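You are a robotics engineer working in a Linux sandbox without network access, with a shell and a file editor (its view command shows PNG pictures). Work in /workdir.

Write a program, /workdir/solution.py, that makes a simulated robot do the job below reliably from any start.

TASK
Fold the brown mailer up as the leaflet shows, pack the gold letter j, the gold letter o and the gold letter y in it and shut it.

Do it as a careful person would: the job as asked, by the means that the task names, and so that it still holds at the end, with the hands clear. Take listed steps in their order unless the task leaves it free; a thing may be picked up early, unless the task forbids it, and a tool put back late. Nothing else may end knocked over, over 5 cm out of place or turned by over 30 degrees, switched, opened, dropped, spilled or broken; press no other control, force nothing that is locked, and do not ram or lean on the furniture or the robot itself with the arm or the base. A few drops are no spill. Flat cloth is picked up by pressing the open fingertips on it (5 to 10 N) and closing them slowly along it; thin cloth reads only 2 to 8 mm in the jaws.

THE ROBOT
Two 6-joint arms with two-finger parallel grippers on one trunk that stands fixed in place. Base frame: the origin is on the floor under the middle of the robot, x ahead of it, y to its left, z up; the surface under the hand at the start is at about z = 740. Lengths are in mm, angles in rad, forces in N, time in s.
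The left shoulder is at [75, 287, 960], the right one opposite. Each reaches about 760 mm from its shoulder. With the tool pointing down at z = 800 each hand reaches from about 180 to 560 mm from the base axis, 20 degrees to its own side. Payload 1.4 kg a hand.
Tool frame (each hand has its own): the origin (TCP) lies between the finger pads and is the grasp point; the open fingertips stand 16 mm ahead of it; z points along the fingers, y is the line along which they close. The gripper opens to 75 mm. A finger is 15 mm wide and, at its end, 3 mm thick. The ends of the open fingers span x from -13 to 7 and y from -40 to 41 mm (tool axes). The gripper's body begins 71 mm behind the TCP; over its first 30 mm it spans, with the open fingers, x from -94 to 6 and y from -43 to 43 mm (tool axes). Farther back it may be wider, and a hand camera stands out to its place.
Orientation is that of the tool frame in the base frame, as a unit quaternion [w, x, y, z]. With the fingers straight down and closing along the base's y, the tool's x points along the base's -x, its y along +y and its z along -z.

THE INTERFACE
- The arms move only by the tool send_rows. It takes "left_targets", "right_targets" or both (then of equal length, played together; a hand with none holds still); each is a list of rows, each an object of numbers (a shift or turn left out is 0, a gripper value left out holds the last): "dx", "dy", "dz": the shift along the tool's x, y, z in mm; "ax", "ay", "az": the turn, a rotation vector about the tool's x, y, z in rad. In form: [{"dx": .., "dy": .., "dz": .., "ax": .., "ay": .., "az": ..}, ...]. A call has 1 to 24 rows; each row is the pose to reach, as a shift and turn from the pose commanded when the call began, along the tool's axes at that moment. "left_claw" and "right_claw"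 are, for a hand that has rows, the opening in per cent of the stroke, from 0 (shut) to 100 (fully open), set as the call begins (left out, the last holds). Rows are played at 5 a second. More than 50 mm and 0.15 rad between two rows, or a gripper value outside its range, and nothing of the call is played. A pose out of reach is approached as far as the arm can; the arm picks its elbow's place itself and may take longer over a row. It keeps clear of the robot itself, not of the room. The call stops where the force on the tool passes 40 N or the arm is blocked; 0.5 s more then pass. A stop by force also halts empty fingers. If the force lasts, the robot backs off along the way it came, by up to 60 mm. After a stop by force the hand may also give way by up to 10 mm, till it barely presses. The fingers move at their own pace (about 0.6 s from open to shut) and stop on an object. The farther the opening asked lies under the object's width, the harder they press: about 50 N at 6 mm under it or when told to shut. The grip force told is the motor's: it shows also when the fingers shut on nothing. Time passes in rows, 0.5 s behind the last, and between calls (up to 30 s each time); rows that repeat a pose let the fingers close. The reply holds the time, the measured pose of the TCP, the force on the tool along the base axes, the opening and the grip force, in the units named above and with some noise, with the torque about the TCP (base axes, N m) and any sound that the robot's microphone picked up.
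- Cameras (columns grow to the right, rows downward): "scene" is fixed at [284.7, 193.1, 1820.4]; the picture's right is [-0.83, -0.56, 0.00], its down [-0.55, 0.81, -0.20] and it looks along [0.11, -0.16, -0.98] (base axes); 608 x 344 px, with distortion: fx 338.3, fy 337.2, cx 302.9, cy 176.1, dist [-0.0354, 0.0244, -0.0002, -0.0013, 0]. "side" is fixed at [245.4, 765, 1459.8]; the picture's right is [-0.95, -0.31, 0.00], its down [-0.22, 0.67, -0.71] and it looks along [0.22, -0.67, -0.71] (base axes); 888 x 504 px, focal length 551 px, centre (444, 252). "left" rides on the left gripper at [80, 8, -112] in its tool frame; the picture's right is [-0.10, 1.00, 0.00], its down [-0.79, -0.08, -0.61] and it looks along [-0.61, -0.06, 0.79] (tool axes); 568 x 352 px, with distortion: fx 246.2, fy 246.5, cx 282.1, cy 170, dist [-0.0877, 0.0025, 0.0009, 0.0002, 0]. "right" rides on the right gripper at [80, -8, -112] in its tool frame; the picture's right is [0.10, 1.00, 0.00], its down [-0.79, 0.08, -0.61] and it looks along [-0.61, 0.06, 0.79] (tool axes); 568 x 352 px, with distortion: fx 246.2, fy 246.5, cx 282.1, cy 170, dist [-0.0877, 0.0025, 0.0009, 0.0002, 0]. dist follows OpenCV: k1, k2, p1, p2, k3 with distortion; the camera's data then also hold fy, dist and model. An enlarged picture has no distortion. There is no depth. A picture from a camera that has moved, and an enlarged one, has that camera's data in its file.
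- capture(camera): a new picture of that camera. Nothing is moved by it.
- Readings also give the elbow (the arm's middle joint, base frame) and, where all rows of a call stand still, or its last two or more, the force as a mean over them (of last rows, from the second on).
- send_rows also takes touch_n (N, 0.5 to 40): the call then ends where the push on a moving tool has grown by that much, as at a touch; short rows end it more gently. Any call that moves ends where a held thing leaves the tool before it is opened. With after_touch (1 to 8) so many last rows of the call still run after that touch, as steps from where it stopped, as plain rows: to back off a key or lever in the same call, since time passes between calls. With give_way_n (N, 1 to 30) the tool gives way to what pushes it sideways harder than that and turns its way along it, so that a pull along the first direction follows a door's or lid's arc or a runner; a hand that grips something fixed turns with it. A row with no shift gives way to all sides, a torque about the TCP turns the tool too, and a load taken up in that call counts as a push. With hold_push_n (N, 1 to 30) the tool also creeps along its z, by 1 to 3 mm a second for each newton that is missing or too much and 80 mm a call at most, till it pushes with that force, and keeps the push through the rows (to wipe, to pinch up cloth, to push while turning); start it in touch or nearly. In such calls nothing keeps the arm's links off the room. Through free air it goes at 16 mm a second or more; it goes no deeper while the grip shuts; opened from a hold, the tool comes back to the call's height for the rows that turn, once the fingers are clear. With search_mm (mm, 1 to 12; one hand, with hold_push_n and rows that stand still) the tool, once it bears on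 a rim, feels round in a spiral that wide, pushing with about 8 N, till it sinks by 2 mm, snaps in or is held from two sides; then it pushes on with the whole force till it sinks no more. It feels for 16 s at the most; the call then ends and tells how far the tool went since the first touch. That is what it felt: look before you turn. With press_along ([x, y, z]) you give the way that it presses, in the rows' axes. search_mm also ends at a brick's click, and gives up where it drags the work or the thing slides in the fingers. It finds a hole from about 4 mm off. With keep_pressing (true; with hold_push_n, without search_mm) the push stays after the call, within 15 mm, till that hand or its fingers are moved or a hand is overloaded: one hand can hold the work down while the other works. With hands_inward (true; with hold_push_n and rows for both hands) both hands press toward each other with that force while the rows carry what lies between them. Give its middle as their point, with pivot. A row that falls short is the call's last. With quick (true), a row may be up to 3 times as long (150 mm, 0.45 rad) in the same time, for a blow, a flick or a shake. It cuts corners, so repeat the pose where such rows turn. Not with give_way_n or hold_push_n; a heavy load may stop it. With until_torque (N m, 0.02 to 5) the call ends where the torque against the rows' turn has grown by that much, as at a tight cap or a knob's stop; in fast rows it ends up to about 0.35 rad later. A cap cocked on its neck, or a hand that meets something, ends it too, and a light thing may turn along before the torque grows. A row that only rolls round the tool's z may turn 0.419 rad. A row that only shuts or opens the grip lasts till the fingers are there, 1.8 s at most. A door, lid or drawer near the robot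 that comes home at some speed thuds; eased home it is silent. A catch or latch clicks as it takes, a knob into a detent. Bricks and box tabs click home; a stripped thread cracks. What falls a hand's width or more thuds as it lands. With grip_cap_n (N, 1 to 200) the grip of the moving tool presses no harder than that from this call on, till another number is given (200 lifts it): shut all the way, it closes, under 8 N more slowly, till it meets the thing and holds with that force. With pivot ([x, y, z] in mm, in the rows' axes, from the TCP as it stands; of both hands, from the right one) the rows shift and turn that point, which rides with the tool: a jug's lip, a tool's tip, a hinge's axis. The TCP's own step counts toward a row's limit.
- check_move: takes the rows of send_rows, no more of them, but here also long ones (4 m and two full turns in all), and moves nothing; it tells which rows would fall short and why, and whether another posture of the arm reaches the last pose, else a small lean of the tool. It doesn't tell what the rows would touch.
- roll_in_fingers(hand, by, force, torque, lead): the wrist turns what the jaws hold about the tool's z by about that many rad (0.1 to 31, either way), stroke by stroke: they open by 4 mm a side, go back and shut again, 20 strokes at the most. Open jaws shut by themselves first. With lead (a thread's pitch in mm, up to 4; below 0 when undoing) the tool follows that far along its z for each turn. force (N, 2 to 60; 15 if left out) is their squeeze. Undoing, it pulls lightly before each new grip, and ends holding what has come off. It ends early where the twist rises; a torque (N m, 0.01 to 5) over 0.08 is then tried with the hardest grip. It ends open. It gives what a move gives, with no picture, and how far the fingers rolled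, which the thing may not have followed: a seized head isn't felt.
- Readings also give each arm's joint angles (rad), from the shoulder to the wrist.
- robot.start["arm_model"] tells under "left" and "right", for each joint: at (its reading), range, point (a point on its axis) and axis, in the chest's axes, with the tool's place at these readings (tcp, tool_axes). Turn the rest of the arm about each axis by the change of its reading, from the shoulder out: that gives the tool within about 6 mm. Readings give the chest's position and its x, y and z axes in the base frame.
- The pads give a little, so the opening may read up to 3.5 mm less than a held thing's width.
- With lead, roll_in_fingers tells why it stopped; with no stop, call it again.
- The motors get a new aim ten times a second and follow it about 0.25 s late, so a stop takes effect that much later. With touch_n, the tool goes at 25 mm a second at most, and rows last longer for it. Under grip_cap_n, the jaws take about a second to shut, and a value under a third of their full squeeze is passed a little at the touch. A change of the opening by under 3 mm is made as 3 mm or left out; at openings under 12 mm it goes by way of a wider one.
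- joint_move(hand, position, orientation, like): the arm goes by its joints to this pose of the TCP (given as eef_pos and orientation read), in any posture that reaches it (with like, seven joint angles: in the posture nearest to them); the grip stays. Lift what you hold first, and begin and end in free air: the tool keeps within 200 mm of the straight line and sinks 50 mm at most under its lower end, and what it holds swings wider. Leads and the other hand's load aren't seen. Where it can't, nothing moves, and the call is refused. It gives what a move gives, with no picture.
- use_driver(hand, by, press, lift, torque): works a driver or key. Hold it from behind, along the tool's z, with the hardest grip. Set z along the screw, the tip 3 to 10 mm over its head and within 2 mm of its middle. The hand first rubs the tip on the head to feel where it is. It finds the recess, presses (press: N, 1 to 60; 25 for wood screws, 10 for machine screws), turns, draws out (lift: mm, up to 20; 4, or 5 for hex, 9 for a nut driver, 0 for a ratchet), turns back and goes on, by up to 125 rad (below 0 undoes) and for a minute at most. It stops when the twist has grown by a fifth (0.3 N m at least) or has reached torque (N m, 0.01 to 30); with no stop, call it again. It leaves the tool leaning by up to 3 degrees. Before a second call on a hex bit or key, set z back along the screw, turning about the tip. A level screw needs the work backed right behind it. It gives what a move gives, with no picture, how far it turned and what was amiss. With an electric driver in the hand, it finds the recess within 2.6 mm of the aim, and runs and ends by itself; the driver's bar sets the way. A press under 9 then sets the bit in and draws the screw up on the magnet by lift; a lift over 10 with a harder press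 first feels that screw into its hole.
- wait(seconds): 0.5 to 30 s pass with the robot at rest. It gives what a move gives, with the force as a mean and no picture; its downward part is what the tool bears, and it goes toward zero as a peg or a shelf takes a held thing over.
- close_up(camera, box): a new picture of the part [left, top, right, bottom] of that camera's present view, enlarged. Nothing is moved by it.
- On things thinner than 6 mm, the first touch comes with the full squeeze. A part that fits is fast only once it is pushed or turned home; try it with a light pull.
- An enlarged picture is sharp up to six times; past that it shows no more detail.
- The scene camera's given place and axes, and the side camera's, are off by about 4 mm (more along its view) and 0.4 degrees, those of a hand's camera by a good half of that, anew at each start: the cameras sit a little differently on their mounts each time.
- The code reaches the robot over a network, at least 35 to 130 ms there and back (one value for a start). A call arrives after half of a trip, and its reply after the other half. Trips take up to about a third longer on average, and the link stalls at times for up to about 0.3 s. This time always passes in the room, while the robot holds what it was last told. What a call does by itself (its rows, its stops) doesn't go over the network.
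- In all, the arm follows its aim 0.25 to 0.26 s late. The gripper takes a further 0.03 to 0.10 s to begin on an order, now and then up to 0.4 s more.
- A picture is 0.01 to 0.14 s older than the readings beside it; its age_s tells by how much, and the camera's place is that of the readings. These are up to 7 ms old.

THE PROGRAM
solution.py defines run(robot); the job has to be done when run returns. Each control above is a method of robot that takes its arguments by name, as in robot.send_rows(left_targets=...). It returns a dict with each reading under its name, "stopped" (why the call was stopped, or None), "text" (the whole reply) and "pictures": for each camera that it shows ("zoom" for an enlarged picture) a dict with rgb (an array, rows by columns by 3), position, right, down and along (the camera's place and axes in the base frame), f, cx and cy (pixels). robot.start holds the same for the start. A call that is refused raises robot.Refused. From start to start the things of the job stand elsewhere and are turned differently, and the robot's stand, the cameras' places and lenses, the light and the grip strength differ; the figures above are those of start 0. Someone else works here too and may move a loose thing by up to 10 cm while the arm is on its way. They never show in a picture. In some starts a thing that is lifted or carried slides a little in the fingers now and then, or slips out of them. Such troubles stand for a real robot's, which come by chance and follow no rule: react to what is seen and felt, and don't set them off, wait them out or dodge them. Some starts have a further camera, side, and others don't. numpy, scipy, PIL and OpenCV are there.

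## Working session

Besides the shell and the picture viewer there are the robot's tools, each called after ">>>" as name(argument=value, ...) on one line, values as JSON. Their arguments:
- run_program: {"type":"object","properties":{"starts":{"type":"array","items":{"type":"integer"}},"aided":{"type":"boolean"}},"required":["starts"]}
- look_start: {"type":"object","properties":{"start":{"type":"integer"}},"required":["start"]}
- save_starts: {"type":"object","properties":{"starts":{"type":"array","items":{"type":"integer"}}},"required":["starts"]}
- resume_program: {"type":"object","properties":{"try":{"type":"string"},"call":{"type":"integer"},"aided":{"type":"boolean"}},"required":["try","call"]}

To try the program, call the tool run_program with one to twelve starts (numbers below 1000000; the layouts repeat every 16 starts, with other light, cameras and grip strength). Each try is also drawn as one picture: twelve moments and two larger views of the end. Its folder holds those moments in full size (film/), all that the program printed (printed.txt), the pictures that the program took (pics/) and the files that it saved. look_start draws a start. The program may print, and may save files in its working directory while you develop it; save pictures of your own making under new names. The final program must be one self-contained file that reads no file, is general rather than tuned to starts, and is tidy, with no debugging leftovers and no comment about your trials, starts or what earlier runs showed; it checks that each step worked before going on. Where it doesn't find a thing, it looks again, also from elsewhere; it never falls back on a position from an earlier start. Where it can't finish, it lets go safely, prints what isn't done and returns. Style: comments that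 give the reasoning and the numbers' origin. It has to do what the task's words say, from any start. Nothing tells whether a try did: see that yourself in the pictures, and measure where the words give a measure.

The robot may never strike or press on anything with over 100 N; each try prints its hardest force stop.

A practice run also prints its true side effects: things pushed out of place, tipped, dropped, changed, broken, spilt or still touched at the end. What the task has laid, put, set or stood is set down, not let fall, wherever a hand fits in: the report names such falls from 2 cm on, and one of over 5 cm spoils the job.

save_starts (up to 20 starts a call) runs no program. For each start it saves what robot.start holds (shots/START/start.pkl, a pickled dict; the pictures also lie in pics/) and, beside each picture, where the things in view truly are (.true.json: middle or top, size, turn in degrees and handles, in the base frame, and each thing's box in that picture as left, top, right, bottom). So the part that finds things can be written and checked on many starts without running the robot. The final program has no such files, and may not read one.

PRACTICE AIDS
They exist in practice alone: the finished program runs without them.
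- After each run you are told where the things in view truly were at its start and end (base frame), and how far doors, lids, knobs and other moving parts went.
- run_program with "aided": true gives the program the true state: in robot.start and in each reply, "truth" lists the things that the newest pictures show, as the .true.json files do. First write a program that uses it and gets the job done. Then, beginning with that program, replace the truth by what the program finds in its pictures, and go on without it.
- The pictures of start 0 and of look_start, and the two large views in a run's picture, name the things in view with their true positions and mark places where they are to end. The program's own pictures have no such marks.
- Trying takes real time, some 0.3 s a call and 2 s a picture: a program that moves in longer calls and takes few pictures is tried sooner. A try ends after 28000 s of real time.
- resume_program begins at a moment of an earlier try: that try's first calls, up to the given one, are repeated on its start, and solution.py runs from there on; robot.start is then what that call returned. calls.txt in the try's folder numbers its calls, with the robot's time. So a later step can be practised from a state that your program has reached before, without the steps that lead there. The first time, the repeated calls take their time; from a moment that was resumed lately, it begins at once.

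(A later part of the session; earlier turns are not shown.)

```bash
cd /workdir/dev; cat k7_look.py; cat k9_job.py
```

```text
from k6_work import *  # DEV

BOARD = TABLE + 9      # top of the board that the letters lie on


class Looking(Moving):
    """Keeps track of the mailer with the scene camera, and uses the hands' cameras from nearby."""

    def __init__(self, robot):
        super().__init__(robot)
        self.scene_error = np.eye(4)       # from the scene camera's stated pose to its fitted one
        self.locked = set()                # panels that the tabs hold at right angles

    def scene_photo(self, points=None):
        """The whole scene, or the part with these points enlarged."""
        if points is None:
            picture = self.robot.capture(camera="scene")["pictures"]["scene"]
        else:
            whole = self.robot.start["pictures"]["scene"]
            at, size = Photo(whole, self.scene_error @ camera_pose(whole)).pixels(points), np.array(whole["rgb"].shape[1::-1])
            box = np.r_[np.clip(at.min(0) - 14, 0, size - 28), np.clip(at.max(0) + 14, 28, size)]
            picture = self.robot.close_up(camera="scene", box=box.tolist())["pictures"]["zoom"]
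        photo = Photo(picture, self.scene_error @ camera_pose(picture))
        for arm in (self.left, self.right):
            photo.hide(arm_parts(arm.side, arm.read, arm.tool, arm.width))
        return photo

    def hand_photo(self, arm):
        self.hands.take(self.robot.wait(seconds=0.5))      # pictures are up to 0.14 s older than their pose
        picture = self.robot.capture(camera=arm.hand)["pictures"][arm.hand]
        photo = Photo(picture, arm.camera(picture))
        photo.hide(finger_parts(arm.tool, arm.width))
        return photo

    def overviews(self):
        """Photos of the table with the arms parked: the scene camera's, and if need be each hand's from above."""
        self.park(self.left, self.right)
        yield self.scene_photo()
        for arm in (self.right, self.left):
            self.travel(arm, inv(self.box) @ pose([300, 200 * arm.side, 1010], attitude(0, 14)), jaws=75)
            photo = self.hand_photo(arm)
            self.park(arm)
            yield photo

    def fit_mailer(self, box, names=(), spreads=(ON_TABLE,)):
        """Fit to a close-up of the place box.  The named panels may be at any angle.  A flap's end can stand in
        for the mailer's, so a wider spread is taken only where it meets clearly more of the rim."""
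        angles = dict(self.angles)
        states = (angles, {**angles, **dict.fromkeys(names, 0)})
        photo = self.scene_photo(np.concatenate([faces[0] for state in states for faces in edge_points(box, state)]))

        def fit(box):
            play = dict.fromkeys(("lid", "tuck", ("wing", 1), ("wing", -1)), 3) if angles.get("back", 0) > 45 else {}
            play.update({name: 1.2 if name in self.locked else 6 for name in angles})
            best = Fit(photo, box, angles, spreads[0], play)
            for spread in spreads[1:] * int(best.share < 0.96):
                wider = Fit(photo, box, angles, spread, play)
                best = wider if wider.share > best.share + 0.04 else best
            return best

        if names:
            box = fit(box).box
            for name in names + names[:-1]:
                angles[name] = panel_angle(photo, box, angles, name, range(0, 105, 4))
        return fit(box)

    def find_mailer(self, names=(), spread=ON_TABLE, turns=range(-44, 45, 4)):
        for photo in self.overviews():
            fit = self.fit_mailer(search_mailer(photo, self.box, self.angles, 300, turns), names, [spread])
            if fit.share > 0.7:
                return fit
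        raise Unfinished("the mailer cannot be made out")

    def settle(self, fit):
        """Take the fitted place as the mailer's.  Gives how far that is from where it was thought to be."""
        before, self.box = self.box, station(*fit.box[:2, 3], heading_of(fit.box))
        self.note("look", fit=fit, before=before)  # DEV
        return gap(before, self.box)

    def look(self, *names):
        """Follow the mailer, and the named panels, with the hands where they are.
        A good fit meets over nine tenths of the rim."""
        fit = self.fit_mailer(self.box, names, [IN_PLACE, ON_TABLE])
        if fit.share < 0.8:
            moved = self.fit_mailer(search_mailer(self.scene_photo(), self.box, self.angles, 130, range(-44, 45, 4)), names)
            fit = moved if moved.share > fit.share + 0.06 else fit
        if fit.share < 0.55:
            raise Setback("the mailer does not look as it should")
        self.angles.update({name: fit.angles[name] for name in names})
        return self.settle(fit)

    def survey(self, *names):
        """With the arms out of the way, measure the angles of the named panels."""
        self.park(self.right, self.left)
        fit = self.fit_mailer(self.box, names)
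        if fit.share < 0.75:
            fit = self.find_mailer(names)
        self.settle(fit)
        self.angles.update({name: fit.angles[name] for name in names})
        self.note("survey", *names)  # DEV

    def approach(self, arm, tool, jaws=None):
        """To a pose near the mailer, which may have been shifted meanwhile."""
        self.travel(arm, tool, jaws)
        shift = self.look()
        if shift > 30:
            raise Setback("the mailer has been moved")
        if shift > 4:
            self.go(arm, tool)

    def calibration_views(self, arm):
        """Seven poses that show much of the blank from 265 mm, and differ as widely as can be in the joints."""
        photo = self.hand_photo(arm)
        edges = np.concatenate([faces[1] for faces in edge_points(self.box, {})])
        views = []
        for heading, lean, bank, u, v in itertools.product((-70, -45, -20, 5, 25), (-15, 0, 15, 30), (-15, 0, 15),
                                                           (0, 50, 100, 150), (-50, 30, 110, 190)):
            axes = attitude(heading * arm.side, lean, bank * arm.side)
            eye = apply(self.box, [u, v * arm.side, 0]) - 265 * axes @ [-0.35, 0, 0.94]
            tool = pose(eye - axes @ arm.mount[:3, 3], axes)
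            # Nearer to the robot than x = 200, the beam that carries the arms hides the blank's front.
            if eye[0] > 200 and tool[2, 3] > TABLE + 85 and arm.margin(tool) > 0.12:
                photo.camera = tool @ arm.mount
                seen = sample(photo.clear, photo.pixels(edges)).mean()
                views += [(seen, inverse(arm.side, tool)[0], tool)] * int(seen > 0.2)
        views = sorted(views, key=lambda view: -view[0])[:max(len(views) * 2 // 3, 12)]
        chosen = views[:1]
        while 0 < len(chosen) < 7:
            chosen.append(max(views, key=lambda view: min(np.linalg.norm(view[1] - other[1]) for other in chosen)))
        return [view[2] for view in chosen]

    def calibrate(self, arm):
        """Fit the arm's errors to its camera's views of the flat blank.  Gives whether that worked."""
        arm.sightings = []
        for tool in self.calibration_views(arm):
            with contextlib.suppress(Setback):      # a view from short of the pose serves as well
                self.travel(arm, inv(self.box) @ tool)
            photo = self.hand_photo(arm)
            fit = max((Fit(photo, guess, {}, IN_HAND)
                       for guess in (self.box, search_mailer(photo, self.box, {}, 60, range(-12, 13, 3)))),
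                      key=lambda fit: fit.share)
            self.note("sighting", fit=fit, arm=arm)  # DEV
            if fit.share * fit.points > 55 and fit.share > 0.8:
                arm.add_sighting(photo, self.box, fit)
        before = self.box
        self.survey()
        return len(arm.sightings) >= 5 and gap(before, self.box) < 3

    def find_letters(self, names):
        """The letters outside the mailer; looks from elsewhere till all of names are among them."""
        grid = level_grid(np.array([450, -50, BOARD + 12]), 480, 3)
        in_box = (np.abs(apply(inv(self.box), grid)[..., :2]) < [WALL_U + 5, SIDE_V + 5]).all(2)
        on_table = ~in_box & (np.abs(grid[..., 0] - 450) < 330)
        for by_hand, photo in enumerate(self.overviews()):
            gold = (sample(photo.gold, photo.pixels(grid)) > 0.5) & on_table
            _, labels, stats, _ = cv2.connectedComponentsWithStats(cv2.dilate(gold.astype(np.uint8), np.ones((3, 3))))
            areas = stats[:, cv2.CC_STAT_AREA] * 9      # a letter with its margin covers 1500 to 3000 square mm
            spots = [np.r_[grid[labels == k].mean(0)[:2], BOARD] for k in np.argsort(np.abs(areas - 2200))[:5]
                     if 700 < areas[k] < 9000]
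            found = read_letters([(photo if by_hand else self.scene_photo(level_grid(spot, 45, 45).reshape(-1, 3)), spot)
                                  for spot in spots], 40, 0.7)
            self.note("letters", found=found)  # DEV
            if all(name in found for name in names):
                break
        return found

    def see_letter(self, arm, letter):
        """Its place by the hand's camera, which leaves out most of the arm's errors.  It lies on the board,
        unless its size is clearly that of a letter on the table."""
        photo = self.hand_photo(arm)
        on_board, on_table = (search_letter(photo, Letter(letter.name, letter.line, up(letter.place, z - letter.place[2, 3])), 24, 24)
                              for z in (BOARD, TABLE))
        self.note("seen", found={"b": on_board, "t": on_table}, arm=arm)  # DEV
        return on_table if on_table.score > on_board.score + 0.03 else on_board

    def look_inside(self):
        """The letters on the mailer's floor, seen from over the left wall."""
        self.park(self.right)
        self.approach(self.left, pose([-12, -10, 178], attitude(-90, -10)), jaws=75)
        photo = self.hand_photo(self.left)
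        found = read_letters([(photo, apply(self.box, [0, v, CARD])) for v in (-50, 0, 50)], 36, 0.55)
        self.note("inside", found=found)  # DEV
        self.park(self.left)
        return found

    def lid_angle(self):
        """From above a lid that stands ajar looks shut; from low beside the mailer it shows against the table."""
        self.travel(self.left, pose([-10, 190, 112], attitude(-90, 32)), jaws=75)
        photo = self.hand_photo(self.left)
        self.park(self.left)
        angle = panel_angle(photo, self.box, self.angles, "lid", range(0, 93, 2))
        fit = Fit(photo, self.box, {**self.angles, "lid": angle}, np.r_[[2] * 3, [0.005] * 3], {"lid": 6})
        self.note("lid angle %.0f %.0f %.2f %d" % (angle, fit.angles["lid"], fit.share, fit.points), "lid", "tuck")  # DEV
        return fit.angles["lid"]
from k8_fold import *  # DEV

FIRST_EAR = ("back ear", 1)
EARS = (FIRST_EAR, ("back ear", -1), ("front ear", -1), ("front ear", 1))
SLOTS = (54, 0, -54)       # the letters' places across the floor

# Places on the table where both arms have the reach and the wrist travel for a step.
LEFT_WALL_PLACE, RIGHT_WALL_PLACE, PACKING_PLACE = station(388, 190, 22), station(382, 168, 22), station(378, 145, 0)


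class Job(Folding):
    """Each step does what is still missing of its part, so that it can be repeated after a setback."""

    def __init__(self, robot):
        super().__init__(robot)
        self.ear_place = None
        self.letters, self.packed = {}, {}

    def lying(self, names, least):
        return [name for name in names if self.angles.get(name, 0) < least]

    def stand(self, names, least):
        self.survey(*names)
        return not self.lying(names, least)

    def locate(self):
        """The blank on the table is the measure for everything: the scene camera and both arms are fitted to it."""
        for arm in (self.right, self.left):
            self.hands.jump(arm, parking_place(arm))
        self.scene_error = np.eye(4)
        fit = self.find_mailer(spread=IN_SCENE, turns=range(-180, 180, 5))
        self.settle(fit)
        self.scene_error = self.box @ inv(fit.box)
        for arm in (self.left, self.right):
            if not any(self.calibrate(arm) for _ in range(3)):
                raise Unfinished(f"the {arm.hand} hand's camera does not make out the blank")

    def carry_by_ear(self, goal):
        for _ in range(3):
            if gap(self.box, goal) > 16:
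                grip = self.ear_grip(FIRST_EAR, self.angles.get("back", 0), 15)
                self.park(self.right)
                self.pinch(self.left, grip, up(grip, 70))
                self.slide(self.left, grip, goal)
                self.let_go(self.left)
                self.look()

    def stand_first_ear(self):
        self.hold_down(self.right, [0, -235, CARD])
        self.straddle(FIRST_EAR)
        self.fold_ear(self.left, FIRST_EAR)
        self.lift_off(self.right)

    def stand_ears(self):
        left, right = self.left, self.right
        if self.ear_place is None:      # 15 mm to the left keeps the turning blank off what lies to its right
            self.ear_place = station(np.clip(self.box[0, 3], 372, 405), max(self.box[1, 3] + 15, 200), 0)
        self.carry_by_ear(self.ear_place)
        ears = self.lying(EARS, 65)
        for name in self.lying([("inner", 1), ("inner", -1)], 5) + self.lying(ears, 35):
            self.straddle(name)
        for arm, spot, banks in ((left, [0, -140, CARD], (22, 10)), (right, [-20, 60, CARD], (40, 25, 10))):
            own, other = [ear for ear in ears[::-1] if ear[1] == arm.side], self.hands.other(arm)
            if own:
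                self.hold_down(other, spot, banks)
                for ear in own:
                    self.fold_ear(arm, ear)
                self.lift_off(other)
                self.park(other)

    def crease_flaps(self):
        self.carry_by_ear(self.ear_place)
        for arm, peak in ((self.left, 92), (self.right, 56)):
            other = self.hands.other(arm)
            if self.angles.get(("outer", arm.side), 0) < 0.3 * (peak - 25):
                if ("outer", arm.side) in self.angles:      # the finger missed the flap's end before
                    self.straddle(("inner", arm.side))
                self.park(arm)
                self.hold_down(other, [-10, -20 * arm.side, CARD], (25, 12))
                self.raise_flap(arm, peak)
                self.lift_off(other)

    def flaps_creased(self):
        self.survey(("outer", 1), ("outer", -1))
        return self.angles["outer", 1] > 20 and self.angles["outer", -1] > 8

    def build_left_wall(self):
        self.carry_by_ear(LEFT_WALL_PLACE)
        self.prop_walls()
        self.roll_in(self.left)
        self.angles.update(dict.fromkeys(("front", "back", *EARS), 90))
        self.lift_off(self.right, 100)

    def build_right_wall(self):
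        self.hold_wall(RIGHT_WALL_PLACE)
        self.roll_in(self.right)
        self.park(self.right)
        self.look()
        self.slide(self.left, self.where(self.left), PACKING_PLACE)
        self.leave_wall(self.left)

    def wall_stands(self, side):
        """Seated tabs click; and a flap that is not held springs open, which shows from above."""
        held = {*flap(side), *(("front", "back", *EARS) if side == 1 else ())}
        if self.seated[side]:
            self.locked |= held
            self.survey(("outer", side))
            self.seated[side] = self.angles["outer", side] > 75
        if self.seated[side]:
            self.angles.update(dict.fromkeys(self.locked, 90), front=88)      # its ears have a little play
        else:
            self.locked -= held
            self.angles.update(zip(flap(side), (45, 5, 22)))
            self.survey(*[name for name in ("front", "back") if name in held], *flap(side)[::2])
        return self.seated[side]

    def plan_packing(self, name, slots):
        """Best first: (cost, slot, arm, frame of the grip, its width, lean, tool when set down, letter's pose then)."""
        letter = self.letters[name]
        others = [other.points() for other in self.letters.values() if other is not letter]
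        packed = [other.points() for other in self.packed.values()]
        plans = []
        for arm in (self.right, self.left):
            choices = pick_choices(arm, letter, self.box, others)
            choices = [c for c in choices if c[2] < 25][:3] + [c for c in choices if c[2] >= 25][:4]
            for slot, (cost, *grip) in itertools.product(slots, choices):
                price, *placing = place_choice(arm, letter, *grip, self.box, slot, packed)
                plans.append((cost + price, slot, arm, *grip, *placing))
            if any(plan[0] < 10 for plan in plans):
                break
        return sorted((plan for plan in plans if plan[0] < np.inf), key=lambda plan: plan[0])

    def pack_letters(self):
        if gap(self.box, PACKING_PLACE) > 30:
            self.hold_wall(PACKING_PLACE)
            self.leave_wall(self.left)
            self.look()
        names = [name for name in LETTERS if name not in self.packed]
        self.letters = self.find_letters(names)
        names = [name for name in LETTERS if name in self.letters]
        for name in names:
            self.packed.pop(name, None)
        slots = sorted(SLOTS, key=lambda v: -min([abs(v - p.place[1, 3]) for p in self.packed.values()], default=0))[:len(names)]
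        costs = {(name, plan[1]): plan[0] for name in names for plan in self.plan_packing(name, slots)[::-1]}
        slots = min(itertools.permutations(slots), key=lambda order: sum(costs.get(key, 50) for key in zip(names, order)))
        for name, slot in zip(names, slots):
            plans = self.plan_packing(name, [slot])
            if not plans:
                raise Setback(f"no hand can take the letter {name}")
            self.note("plan %s %.1f slot %d w%d lean %d" % (name, plans[0][0], slot, plans[0][4], plans[0][5]), arm=plans[0][2])  # DEV
            self.pack(self.letters[name], *plans[0][2:])

    def pack(self, letter, arm, frame, width, lean, down, lying):
        def check_grip():
            expect(arm.width > 3, f"the letter {letter.name} is not in the fingers")

        self.park(self.hands.other(arm))
        self.travel(arm, inv(self.box) @ backed_off(pad_at(letter.place @ frame, lean), 95), min(width + 22, 75))
        seen = self.see_letter(arm, letter)
        if seen.score < 0.6 or gap(seen.place, letter.place, 40) > 28:
            raise Setback(f"the letter {letter.name} has been moved")
        grip = pad_at(seen.place @ frame, lean)
        self.reach(arm, [inv(self.box) @ backed_off(grip, distance) for distance in (70, 30, 8, 0)])
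        self.go(arm, inv(self.box) @ arm.aim, jaws=0, grip_cap_n=9, rest=6)      # the letters are soft
        self.note("grip " + letter.name)  # DEV
        check_grip()
        load = letter.points(inv(pad_at(frame, lean))) * 1.25
        try:
            self.go(arm, inv(self.box) @ up(grip, 30), 60)
            check_grip()
            for _ in range(3):
                self.travel(arm, up(down, 100), load=load, speed=170)
                check_grip()
                if self.look() < 10:
                    break
            self.reach(arm, [up(down, height) for height in (90, 24, 6, -1)])
        except Setback:
            if arm.width > 3:      # back to where it lay, so that letting go does not drop it
                self.travel(arm, inv(self.box) @ up(grip, 30), load=load, speed=120)
                self.go(arm, inv(self.box) @ grip, 60)
            raise
        self.note("down " + letter.name)  # DEV
        check_grip()
        self.go(arm, inv(self.box) @ arm.aim, jaws=width + 10, grip_cap_n=200, rest=1)
        self.go(arm, [backed_off(self.where(arm), 20), up(down, 100)], 120)
        self.packed[letter.name] = Letter(letter.name, letter.line, lying)
        del self.letters[letter.name]

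    def letters_packed(self):
        """A letter that was set down inside, but is not made out there, must at least not be seen outside."""
        self.survey()
        inside = self.look_inside()
        for name, letter in inside.items():
            self.packed[name] = Letter(name, letter.line, inv(self.box) @ letter.place)
        if len(inside) < len(LETTERS):
            for name in self.find_letters([]):
                self.packed.pop(name, None)
        return len(self.packed) == len(LETTERS)

    def fold_wings(self):
        for arm in (self.right, self.left):
            other = self.hands.other(arm)
            if self.lying([("wing", arm.side)], 68):
                self.hold_lid(other)
                self.fold_wing(arm)
                self.park(arm)
                self.release_lid(other)
                self.park(other)

    def fold_tuck(self):
        self.hold_lid(self.right)
        self.crease_tuck(self.right)

    def close_lid(self):
        self.shut_lid(self.left)

    def lid_shut(self):
        self.survey("lid", "tuck")
        self.angles["lid"] = self.lid_angle()
        return self.angles["lid"] > 86 and self.angles["tuck"] > 70

    def steps(self):
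        """What is to be done, in the leaflet's order, how, and the check that it has been."""
        return [
            ("standing the first ear up", self.stand_first_ear, lambda: self.stand([FIRST_EAR], 65)),
            ("standing the other ears up", self.stand_ears, lambda: self.stand(EARS, 65)),
            ("creasing the side flaps", self.crease_flaps, self.flaps_creased),
            ("raising front and back and locking the left wall", self.build_left_wall, lambda: self.wall_stands(1)),
            ("locking the right wall", self.build_right_wall, lambda: self.wall_stands(-1)),
            ("packing the letters", self.pack_letters, self.letters_packed),
            ("folding the lid's wings in", self.fold_wings, lambda: self.stand([("wing", 1), ("wing", -1)], 68)),
            ("folding the tuck flap", self.fold_tuck, lambda: self.stand(["tuck"], 25)),
            ("shutting the lid", self.close_lid, self.lid_shut),
        ]

    def attempt(self, what, action, check):
        for _ in range(4):
            for part in (action, check):
                try:
                    if part():
                        return
                except Setback as setback:
                    print(f"Setback in {what}: {setback}.")
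                    self.retreat()
        raise Unfinished(f"{what} did not work in four attempts")


def run(robot):
    job = Job(robot)
    steps = job.steps()
    try:
        job.locate()
        while steps:
            job.attempt(*steps[0])
            steps.pop(0)
    except (Unfinished, Setback, robot.Refused) as trouble:
        with contextlib.suppress(Setback, robot.Refused):
            job.retreat()
        print(f"Stopped: {trouble}.  Not done: {'; '.join(step[0] for step in steps)}.")
    else:
        print("The mailer is folded up, holds the three letters and is shut.")
```

```bash
cd /workdir/dev; cat k8_fold.py
```

```text
from k7_look import *  # DEV


def flap(side):
    return ("outer", side), ("rim", side), ("inner", side)


class Folding(Looking):
    """The folds.  Paths follow the panels' arcs about their creases."""

    def __init__(self, robot):
        super().__init__(robot)
        self.seated = {1: False, -1: False}      # whether a side wall's two tabs have clicked

    def hold_down(self, arm, point, banks=(40, 25, 10)):
        def plan(choice):
            tool = tip_at(point, attitude(0, choice[0], -arm.side * choice[1]), x=5 * np.sign(choice[0]))
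            return [up(tool, 70), up(tool, 8), self.bearing(arm, up(tool, 2), 12)]

        path = plan(self.choose(arm, [(lean, bank) for bank in banks for lean in (10, 22, 34, 0, -12, 44)], plan))
        self.approach(arm, path[0], jaws=0)
        self.go(arm, path[1:])
        self.note("hold")  # DEV

    def straddle(self, name):
        """Lift a panel that lies flat: one fingertip stands on the card at the crease, the other takes the
        panel's end, and the hand turns about the crease."""
        arm, side = self.left, name[1]
        u, length, turn = {"back ear": (90, EAR_END - EAR_V, 52), "front ear": (-82, EAR_END - EAR_V, 52),
                           "inner": (-20 if side == 1 else 0, SIDE_END - INNER_V, 48)}[name[0]]
        crease = abs(PANELS[name][1][1])
        opening = min(length + 4, 75)
        foot = np.array([u, side * (crease + length - opening), CARD])

        def plan(lean, deeper=0.0):
            axes = attitude(0, lean, -side * np.degrees((CARD + deeper) / opening))
            tool = tip_at([u, side * (crease + length), -deeper], axes, x=6 * np.sign(lean), y=side * opening / 2)
            near = [shifted(tool, [0, side * out, z]) for out, z in ((12, 70), (12, 8), (12, -1), (-3, -1))]
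            return near + [self.bearing(arm, crease_turn(name, a) @ tool, 20, foot) for a in np.linspace(0, turn, 6)]

        lean = self.choose(arm, (15, 22, 30, 38, 8, 0, -8), plan)
        for deeper in (0.5, 2, 3.5):      # a fingertip that stands too high rides over the card's end
            path = plan(lean, deeper)
            self.approach(arm, path[0], jaws=opening)
            self.reach(arm, path[1:4])
            self.go(arm, path[4], 40)
            self.go(arm, path[4], jaws=0, grip_cap_n=7.5, rest=1)
            self.note("grip")  # DEV
            self.go(arm, path[5:], 70)
            self.note("raised", name)  # DEV
            lifted = arm.width > length / 2
            self.go(arm, path[-1] if lifted else up(self.where(arm), 10), jaws=75, grip_cap_n=200, rest=1)
            self.go(arm, [up(self.where(arm), 8), up(self.where(arm), 30)])
            if lifted:
                self.travel(arm, up(path[0], 15))
                self.angles[name] = 20
                return
        raise Setback("a panel's end slips from the finger")

    def fold_ear(self, arm, name):
        side = name[1]
        u = 88 if name[0] == "back ear" else -84

        def plan(choice):
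            lean, bank, end_bank = choice

            def finger(angle, radius, below, up_finger=0):
                axes = attitude(0, lean, -side * np.interp(angle, (60, 130), (bank, end_bank)))
                point = apply(crease_turn(name, angle), [u, side * (EAR_V + radius), CARD / 2 - below])
                return tip_at(point + up_finger * axes[:, 2], axes)

            scoop = [finger(a, EAR_END - EAR_V, 0, 12) for a in (18, 27, 36, 45, 55)]
            beside = shifted(scoop[0], [0, side * 18, 0])
            return ([up(beside, 70), beside] + scoop
                    + [finger(a, 45, 4.5) for a in (75, 100, 120, 140, 160, 172, 183, 160, 135, 110, 85, 70)]
                    + [up(finger(70, 52, 4.5), 50)])

        path = plan(self.choose(arm, [(lean, *banks) for banks in ((22, 0), (12, -10), (40, 40))
                                      for lean in (15, 25, 35, 5, -5)], plan))
        self.approach(arm, path[0], jaws=0)
        self.go(arm, path[1:7], 70)
        self.note("scooped", name)  # DEV
        self.go(arm, path[7:14], 80, rest=1)
        self.note("over", name)  # DEV
        self.go(arm, path[14:], 100)
        self.angles[name] = 89
        self.note("free", name)  # DEV

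    def ear_grip(self, name, wall_angle, lean, reach=(44, 48)):
        """Tool pose with the jaws on a standing ear."""
        wall = PANELS[name][0]
        u = WALL_U + reach[0]
        point = apply(crease_turn(wall, wall_angle), [u if wall == "back" else -u, name[1] * EAR_V, reach[1]])
        return pose(point, attitude(0, lean))

    def slide(self, arm, tool, goal):
        """Carry the mailer over the table, gripped at tool, until its frame is at goal."""
        start = self.box
        self.hands.move(arm, [between(start, goal, k) @ tool for k in np.linspace(0, 1, 6)[1:]], 70, rest=1)
        self.box = goal

    def pinch(self, arm, tool, above):
        self.approach(arm, above, jaws=34)
        self.go(arm, tool, 100)
        self.go(arm, tool, jaws=0, grip_cap_n=40, rest=1)
        self.note("pinch")  # DEV
        expect(arm.width > 1, "the fingers missed the ear")

    def let_go(self, arm, height=75):
        self.go(arm, self.where(arm), jaws=30, grip_cap_n=200)
        self.lift_off(arm, height)

    def raise_wall(self, wall, enough, most):
        """Pinch the wall's left ear and turn the hand with it about the crease.  The wrist has 50 to 60 degrees
        for that; each stroke leaves the wall higher, and the last one keeps hold of it."""
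        arm, way = self.left, 1 if wall == "back" else -1

        def turned(grip, start, end):
            """The crease's spring would lift the floor off the table, so the hand also bears down."""
            return [self.bearing(arm, crease_turn(wall, a - start) @ grip, np.interp(a, (15, 50), (0, 4)),
                                 np.array([way * WALL_U, EAR_V, 0])) for a in np.linspace(start, end, 6)]

        def last_lean(angle):
            return np.interp(angle, (50, 90), (48, 56) if wall == "back" else (-44, -26))

        for _ in range(8):
            start = min(self.angles.get(wall, 0), 65)

            def plan(choice):
                lean, turn = choice
                grip = self.ear_grip((wall + " ear", 1), start, lean, (54, 34))
                above = pose(grip[:3, 3] + [0, 0, 50], attitude(0, lean + 8 * way))
                return [above] + [crease_turn(wall, a) @ grip for a in np.linspace(0, turn, 4)]

            choices = [(last_lean(start + turn) - way * (turn + spare), turn)
                       for turn in np.arange(min(most - start, 72), 15, -3) for spare in (0, 4, 8, 12)]
            lean, turn = self.choose(arm, choices, plan, 0.05)
            above, grip, *_, high = plan((lean, turn))
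            self.pinch(arm, grip, above)
            self.go(arm, turned(grip, start, start + turn)[1:], 60, rest=1)
            expect(arm.width > 1, "the ear slipped from the fingers")
            top = self.angles[wall] = start + turn
            self.note("wall %d+%d lean %d" % (start, turn, lean), "box", wall, "lid", (wall + " ear", 1))  # DEV
            self.look(wall)
            self.note("  seen %.0f" % self.angles[wall])  # DEV
            if self.angles[wall] < top - 6:      # the ear has turned in the fingers
                top = self.angles[wall]
            self.angles[wall] = top
            if top >= enough:
                return
            rest = self.angles[wall] = 0.6 * (top - 15) - (7 if wall == "back" else 1)
            self.go(arm, [crease_turn(wall, a - top) @ high for a in np.linspace(top, rest, 5)[1:]], 70)
            self.let_go(arm, 50)
        raise Setback(f"the {wall} wall could not be raised")

    def flap_point(self, side, angles, along, below):
        """A point on the side flap's inner wall, at a distance along it from its crease."""
        place = panel_poses(dict(zip((("outer", side), ("rim", side), ("inner", side)), angles)))["inner", side]
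        return apply(place, [0, side * (INNER_V + along), CARD / 2 - below])

    def raise_flap(self, arm, peak):
        side = arm.side
        start, rest = self.angles.get(("outer", side), 0), 0.6 * (peak - 15) - 2

        def plan(lean):
            def finger(angles, along, below, up_finger=0):
                axes = attitude(0, lean, -side * 42)
                return tip_at(self.flap_point(side, angles, along, below) + up_finger * axes[:, 2], axes)

            scoop = [finger(np.add(a, (start, 0, 0)), 70, 0, 14) for a in ((0, 0, 15), (3, 1, 20), (10, 4, 24), (20, 8, 28))]
            beside = shifted(scoop[0], [0, side * 28, 0])
            push = [finger((a, 8, 33), 55, 4.5) for a in np.linspace(start + 35, peak, 4)]
            back = [finger(a, 52, 4.5) for a in ((peak - 20, 10, 28), (rest + 3, 4, 22), (rest - 8, 0, 18))]
            return [up(beside, 70), beside] + scoop + push + back + [shifted(back[-1], [0, side * 45, 20]),
                                                                     shifted(back[-1], [0, side * 45, 80])]

        path = plan(self.choose(arm, (10, 20, 30, 0), plan))
        self.approach(arm, path[0], jaws=0)
        self.go(arm, path[1:6], 70)
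        self.note("scooped", *[(n, side) for n in ("outer", "rim", "inner")])  # DEV
        self.go(arm, path[6:10], 90)
        self.note("flap up", "box", *[(n, side) for n in ("outer", "rim", "inner")])  # DEV
        self.go(arm, path[10:], 120)
        self.angles.update({("outer", side): rest, ("rim", side): 1, ("inner", side): 22})
        self.note("free", *[(n, side) for n in ("outer", "rim", "inner")])  # DEV

    def prop_walls(self):
        """The left hand raises each wall in turn; the right hand's fingers take it over, lying across its ear."""
        holder, helper = self.right, self.left
        axes = attitude(-90, -38)
        edge = np.array([-27, 0, -1])

        def finger(angle, tilt, newtons):
            spot = apply(crease_turn("front", angle), [-WALL_U - 70.9, -EAR_V, 29])
            tool = hinge(spot, V, -tilt * DEG) @ pose(spot - axes @ (edge + [0, -33.5, 0]), axes)
            return self.bearing(holder, tool, newtons, spot + [0 if tilt else 33, 0, 0], 0.15 * U if tilt else 0 * U)

        def check_hold(tilt):
            expect(gap(self.where(holder), finger(90, tilt, 0), 0) < 18, "a wall has slipped from under the finger")

        self.raise_wall("front", 85, 92)
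        angle = self.angles["front"]
        self.travel(holder, up(finger(angle, 10, 0), 45), jaws=62)
        self.go(holder, [up(finger(angle, 10, 0), 10), finger(angle, 10, 4), finger(90, 10, 12)], 50, rest=1)
        self.note("front held", "box", "front", ("front ear", -1))  # DEV
        self.let_go(helper, 50)
        self.go(holder, finger(92, 10, 12), 40, rest=1)
        self.angles["front"] = 90
        self.note("front up %.0f" % gap(self.where(holder), finger(90, 10, 0), 0), "box", "front", ("front ear", -1))  # DEV
        check_hold(10)
        self.raise_wall("back", 85, 89)      # past 90 degrees, the lid's wing stands in the side flap's way
        self.go(holder, finger(92, 0, 16), 30, rest=1)
        for _ in range(2):
            here = self.where(holder)
            self.go(holder, self.bearing(holder, here, 16, apply(here, edge)), 30, rest=1)
        self.note("both held %.0f" % gap(self.where(holder), finger(90, 0, 0), 0), "box", "front", "back", ("front ear", -1), ("back ear", -1))  # DEV
        self.let_go(helper, 100)
        self.angles["back"] = 90
        self.go(helper, shifted(self.where(helper), [0, 110, 15]), 150)
        self.note("helper off", "box", "front", "back", "lid", ("front ear", 1), ("back ear", 1))  # DEV
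        check_hold(0)

    def wall_grip(self, side):
        """Tool pose with the jaws deep over a side wall."""
        return tip_at([-18, side * 95, 22], attitude(0, 16))

    def roll_flap(self, arm):
        """One fingertip raises the outer wall and then wipes the rest of the flap over its top.  Rim and inner wall
        yield at nearly the same moment, to about 7 N at 25 mm.  Nearer, the fingertip catches in a crease;
        farther off, or sliding toward the creases, it bends the inner wall's alone."""
        side, rest = arm.side, self.angles["outer", arm.side]
        top = np.array([-22, side * SIDE_V, 76.5])

        def finger(spot, opening, bank, lean=16):
            return tip_at(spot, attitude(0, lean, -side * bank), y=-side * (opening / 2 + 1.5))

        def on_flap(angles, along, *hand):
            return finger(self.flap_point(side, angles, along, 1.5) + top[0] * U, *hand)

        def plan(lean):
            bank = min(62 - 0.4 * rest, 54)
            under = [on_flap((rest + a, 1, 21), along, 6, bank, lean)
                     for a, along in ((max(-18, 4 - rest), 78), (max(-8, 7 - rest), 52), (3, 20), (9, -8))]
            rise = [on_flap((a, 0, 0), -16, 6, np.interp(a, (45, 88), (bank, 28)), np.interp(a, (56, 75), (lean, 16)))
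                    for a in np.linspace(rest + 14, 90, 5)]
            return [shifted(under[0], [0, side * 22, z]) for z in (100, 0)] + under + rise

        path = plan(self.choose(arm, (16, 8, 2), plan, 0.1))
        self.approach(arm, path[0], jaws=6)
        self.go(arm, path[1:], 80)
        self.note("up", "box", *flap(side))  # DEV
        expect(gap(self.where(arm), path[-1], 0) < 20, "the flap does not come up")
        self.angles.update(dict(zip(flap(side), (90, 45, 45))))
        self.go(arm, [on_flap((90, 1, 21), -6, 44, 26)] * 3 + [on_flap((88, 0, 20), 22, 44, 24)], 50, jaws=44, rest=1)
        slack, angle = np.zeros(3), 0
        for _ in range(16):
            tip = (apply(self.where(arm), [0, -side * 23.5, FINGERTIP]) - top) * [0, -side, 1]
            radius, reached = np.linalg.norm(tip), np.degrees(np.arctan2(tip[1], tip[2]))
            self.note(" r %.1f phi %.0f" % (radius, reached), *flap(side))  # DEV
            if angle > 132:
                return
            angle = np.clip(reached + np.interp(radius, (16, 22), (6, 25)), 5, 138)
            turn = rx(side * angle * DEG)
            spot = top + turn @ [0, 0, np.clip(radius + 2.5, 25, 26 + angle / 10)]
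            bank = np.interp(angle, (24, 57, 97, 138), (24, 20, 20, 14))
            newtons = np.interp(angle, (5, 24, 57, 97, 138), (1, 3, 6, 6, 4))
            slack = self.follow(arm, [(finger(spot, 44, bank), newtons * turn @ [0, -side, 0.45], spot, None)], slack=slack)
        raise Setback("the flap does not roll over")

    def seat_tabs(self, arm):
        """The jaws bring the tabs over their slots and the palm presses on the rim.  Clamped, the inner wall cannot
        slide down; it does at an opening between 9.2 and 10.6 mm, the double wall being 9.8 mm thick."""
        side, clicks = arm.side, self.hands.clicks
        spot = np.array([-35, side * 95, 79])
        # The soft arm presses harder on a line that slants away from its shoulder.
        slant = (spot - apply(inv(self.box), arm_root(side))) * [1, 1, 0] / 1400

        def palm(height):
            return tip_at([22, side * 95, height], attitude(0, 37))

        for newtons in (19, 22, 25):
            self.go(arm, palm(27), 60, jaws=40, grip_cap_n=200, rest=1)
            self.note("palm", "box", *flap(side))  # DEV
            self.go(arm, palm(25), jaws=14, rest=2)
            self.note("closed", "box", *flap(side))  # DEV
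            expect(gap(self.where(arm), palm(25), 0) < 22, "the hand does not get over the wall")
            self.go(arm, palm(14), 25, jaws=0)
            press = self.bearing(arm, palm(16), newtons, spot, slant)
            self.go(arm, press, 50, rest=1)
            self.note("pressed", "box", *flap(side))  # DEV
            expect(arm.width > 5, "the wall is not between the fingers")
            for opening in (10, 0, 9.4, 0, 10.6, 16, 9.7):
                self.go(arm, press, jaws=opening, rest=3)
                self.note("jaws %.1f" % opening, "box", *flap(side))  # DEV
                if opening and self.hands.clicks - clicks >= 2:
                    self.go(arm, self.where(arm), 60)
                    return
        raise Setback("the tabs did not click")

    def roll_in(self, arm):
        self.roll_flap(arm)
        self.seat_tabs(arm)
        self.seated[arm.side] = True
        self.angles.update(dict.fromkeys(flap(arm.side), 90))
        self.leave_wall(arm)

    def hold_wall(self, goal):
        """The left hand takes the mailer by its finished wall and slides it to goal."""
        grip = self.wall_grip(1)
        self.approach(self.left, up(grip, 90), jaws=34)
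        self.go(self.left, grip, rest=1)
        self.go(self.left, grip, jaws=0, grip_cap_n=40, rest=2)
        self.note("wall held", "box")  # DEV
        expect(5 < self.left.width < 15, "the fingers missed the wall")
        self.look()
        self.slide(self.left, self.where(self.left), goal)

    def leave_wall(self, arm):
        self.go(arm, self.where(arm), jaws=26, grip_cap_n=200, rest=1)
        grip = shifted(self.wall_grip(arm.side), V * (apply(self.where(arm), [0, 0, -20])[1] - arm.side * 95))
        self.go(arm, grip, 50)
        self.go(arm, up(grip, 90), 150)

    def lid_path(self, side):
        """From before the upright lid, past the tuck's side edge, to where the jaws lie on the lid itself."""
        return [tip_at([u, side * v, z], attitude(-side * 90, lean, side * bank))
                for u, v, z, lean, bank in ((5, 128, 215, 42, 12), (WALL_U, 108, 212, 42, 8), (WALL_U, 70, 198, 45, 3),
                                            (WALL_U, 52, 181, 45, 0))]

    def hold_lid(self, arm):
        path = self.lid_path(arm.side)
        self.approach(arm, path[0], jaws=44)
        self.go(arm, path[1:], 120)
        self.go(arm, path[-1], jaws=0, grip_cap_n=40, rest=2)
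        self.note("lid held", "box", "lid", "tuck")  # DEV
        expect(arm.width > 1, "the fingers missed the lid")

    def release_lid(self, arm):
        self.go(arm, self.where(arm), jaws=44, grip_cap_n=200, rest=1)
        self.go(arm, self.lid_path(arm.side)[::-1], 150)

    def fold_wing(self, arm):
        side = arm.side

        def plan(bank):
            def finger(angle, gap=0.0):
                axes = attitude(0, np.interp(angle, (0, 80, 165), (0, 12, 56)), -side * bank)
                place = panel_poses({"back": 90, ("wing", side): angle})["wing", side]
                normal = -place[:3, 2]
                spot = apply(place, [LID_U + 68, side * (WING_V + 44), -gap])
                return tip_at(spot + normal * (np.abs(normal @ axes[:, :2]) @ [6.5, 3]), axes)

            behind = finger(0, 14)
            return ([shifted(finger(60), [35, side * 90, 20]), shifted(behind, [0, side * 45, 10]), behind]
                    + [finger(a) for a in (0, 20, 40, 60, 80, 100, 120, 140, 160, 176)] + [finger(176, -9)]
                    + [finger(a) for a in (160, 140, 120, 100, 80)] + [shifted(finger(80), [-10, side * 70, 15])])

        path = plan(self.choose(arm, (45, 55, 35, 25), plan))
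        self.approach(arm, path[0], jaws=0)
        self.go(arm, path[1:4], 120)
        self.go(arm, path[4:8], 80)
        self.note("wing 80", "box", "lid", ("wing", side))  # DEV
        self.go(arm, path[8:14], 80, rest=1)
        self.note("wing over", "box", "lid", ("wing", side))  # DEV
        self.go(arm, path[14:], 100)
        self.angles["wing", side] = 89
        self.note("free", "box", "lid", ("wing", side))  # DEV

    def crease_tuck(self, arm):
        grip = tip_at([WALL_U, arm.side * 58, 233], attitude(-arm.side * 90, 70))

        def turned(lid, tuck, newtons):
            place = lid_places(lid, tuck)[1]
            return self.bearing(arm, place @ inv(lid_places(0, 0)[1]) @ grip, newtons, apply(place, [TUCK_U, 0, 0]))

        self.go(arm, self.where(arm), jaws=24, grip_cap_n=200, rest=1)
        self.go(arm, grip)
        self.go(arm, grip, jaws=0, grip_cap_n=40, rest=2)
        self.go(arm, [turned(-4 * k, 102 * k, 6) for k in np.linspace(0, 1, 9)], 80, rest=1)
        self.note("tuck", "box", "lid", "tuck")  # DEV
        self.angles["tuck"] = 46
        self.go(arm, [turned(-3, 85, 5), turned(-2, 65, 4), turned(0, 46, 0)], 90, rest=1)
        self.go(arm, self.where(arm), jaws=30, grip_cap_n=200, rest=1)
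        self.go(arm, shifted(self.where(arm), [0, arm.side * 60, 10]), 100)
        self.note("free", "box", "lid", "tuck")  # DEV

    def follow(self, arm, steps, speed=50.0, slack=np.zeros(3)):
        """steps: (tool, force on the work, its point, jaws).  What the hand falls short by is added to the next
        step, since the joints' friction and the card's stiffness are known only roughly."""
        for tool, force, point, jaws in steps:
            self.go(arm, shifted(self.bearing(arm, tool, 1, point, force + np.array([0, 0, 1])), slack), speed, jaws, rest=1)
            slack = np.clip(slack + 0.8 * (tool[:3, 3] - self.where(arm)[:3, 3]), -14, 14)
            if jaws: self.note("follow %s" % slack.round(), "box", "lid", "tuck")  # DEV
        return slack

    def reach(self, arm, tools):
        self.follow(arm, [(tool, np.zeros(3), None, None) for tool in tools], 90)

    def shut_lid(self, arm):
        def contacts(lid, tuck):
            on_lid, on_tuck = lid_places(lid, tuck)
            return apply(on_lid, [TUCK_U - 36, 0, 0]), apply(on_tuck, [TUCK_U + 42, 0, 0])

        def finger(spot, front, opening, tilt, newtons, slant):
            """The front (+1) or the rear (-1) fingertip at a spot."""
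            tool = tip_at(spot, attitude(-arm.side * 90, 18, arm.side * tilt), x=7, y=-front * arm.side * opening / 2)
            return tool, newtons * np.array([np.sin(slant * DEG), 0, -np.cos(slant * DEG)]), spot, opening

        def astride(lid):
            rear, front = contacts(lid, 117)
            return finger(front, 1, np.linalg.norm(rear - front), np.degrees(np.arctan2(*(rear - front)[[2, 0]])), 4, 0)

        start = finger(contacts(0, self.angles["tuck"])[1], 1, 56, 14, 0, 0)[0]
        self.approach(arm, shifted(start, [0, arm.side * 110, 28]), jaws=56)
        self.go(arm, up(start, 28))
        slack = self.follow(arm, [(up(start, 8), np.zeros(3), None, None)])
        slack = self.follow(arm, [finger(contacts(lid, tuck)[1], 1, 56, *rest) for lid, tuck, *rest in (
            (3, 60, 14, 1.5, 0), (9, 76, 10, 3, 3), (12, 92, 4, 4.5, 10), (12, 106, -3, 5, 14), (12, 115, -9, 5, 16))], slack=slack)
        slack = self.follow(arm, [astride(lid) for lid in (13, 24, 36, 48, 57, 63, 67, 67)], slack=slack)
        self.angles.update(lid=67, tuck=105)
        self.follow(arm, [finger(contacts(lid, 0)[0], -1, opening, tilt, newtons, lid - 85) for lid, opening, tilt, newtons in (
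            (68, 49, 25, 4), (70, 70, 6, 5), (78, 70, 0, 6), (86, 70, 0, 7), (90, 70, 0, 14))], slack=slack)
        self.angles.update(lid=90, tuck=90)
        self.go(arm, [self.where(arm), up(self.where(arm), 15)], 25)
        self.lift_off(arm, 70)
        self.note("off", "box", "lid", "tuck")  # DEV
```

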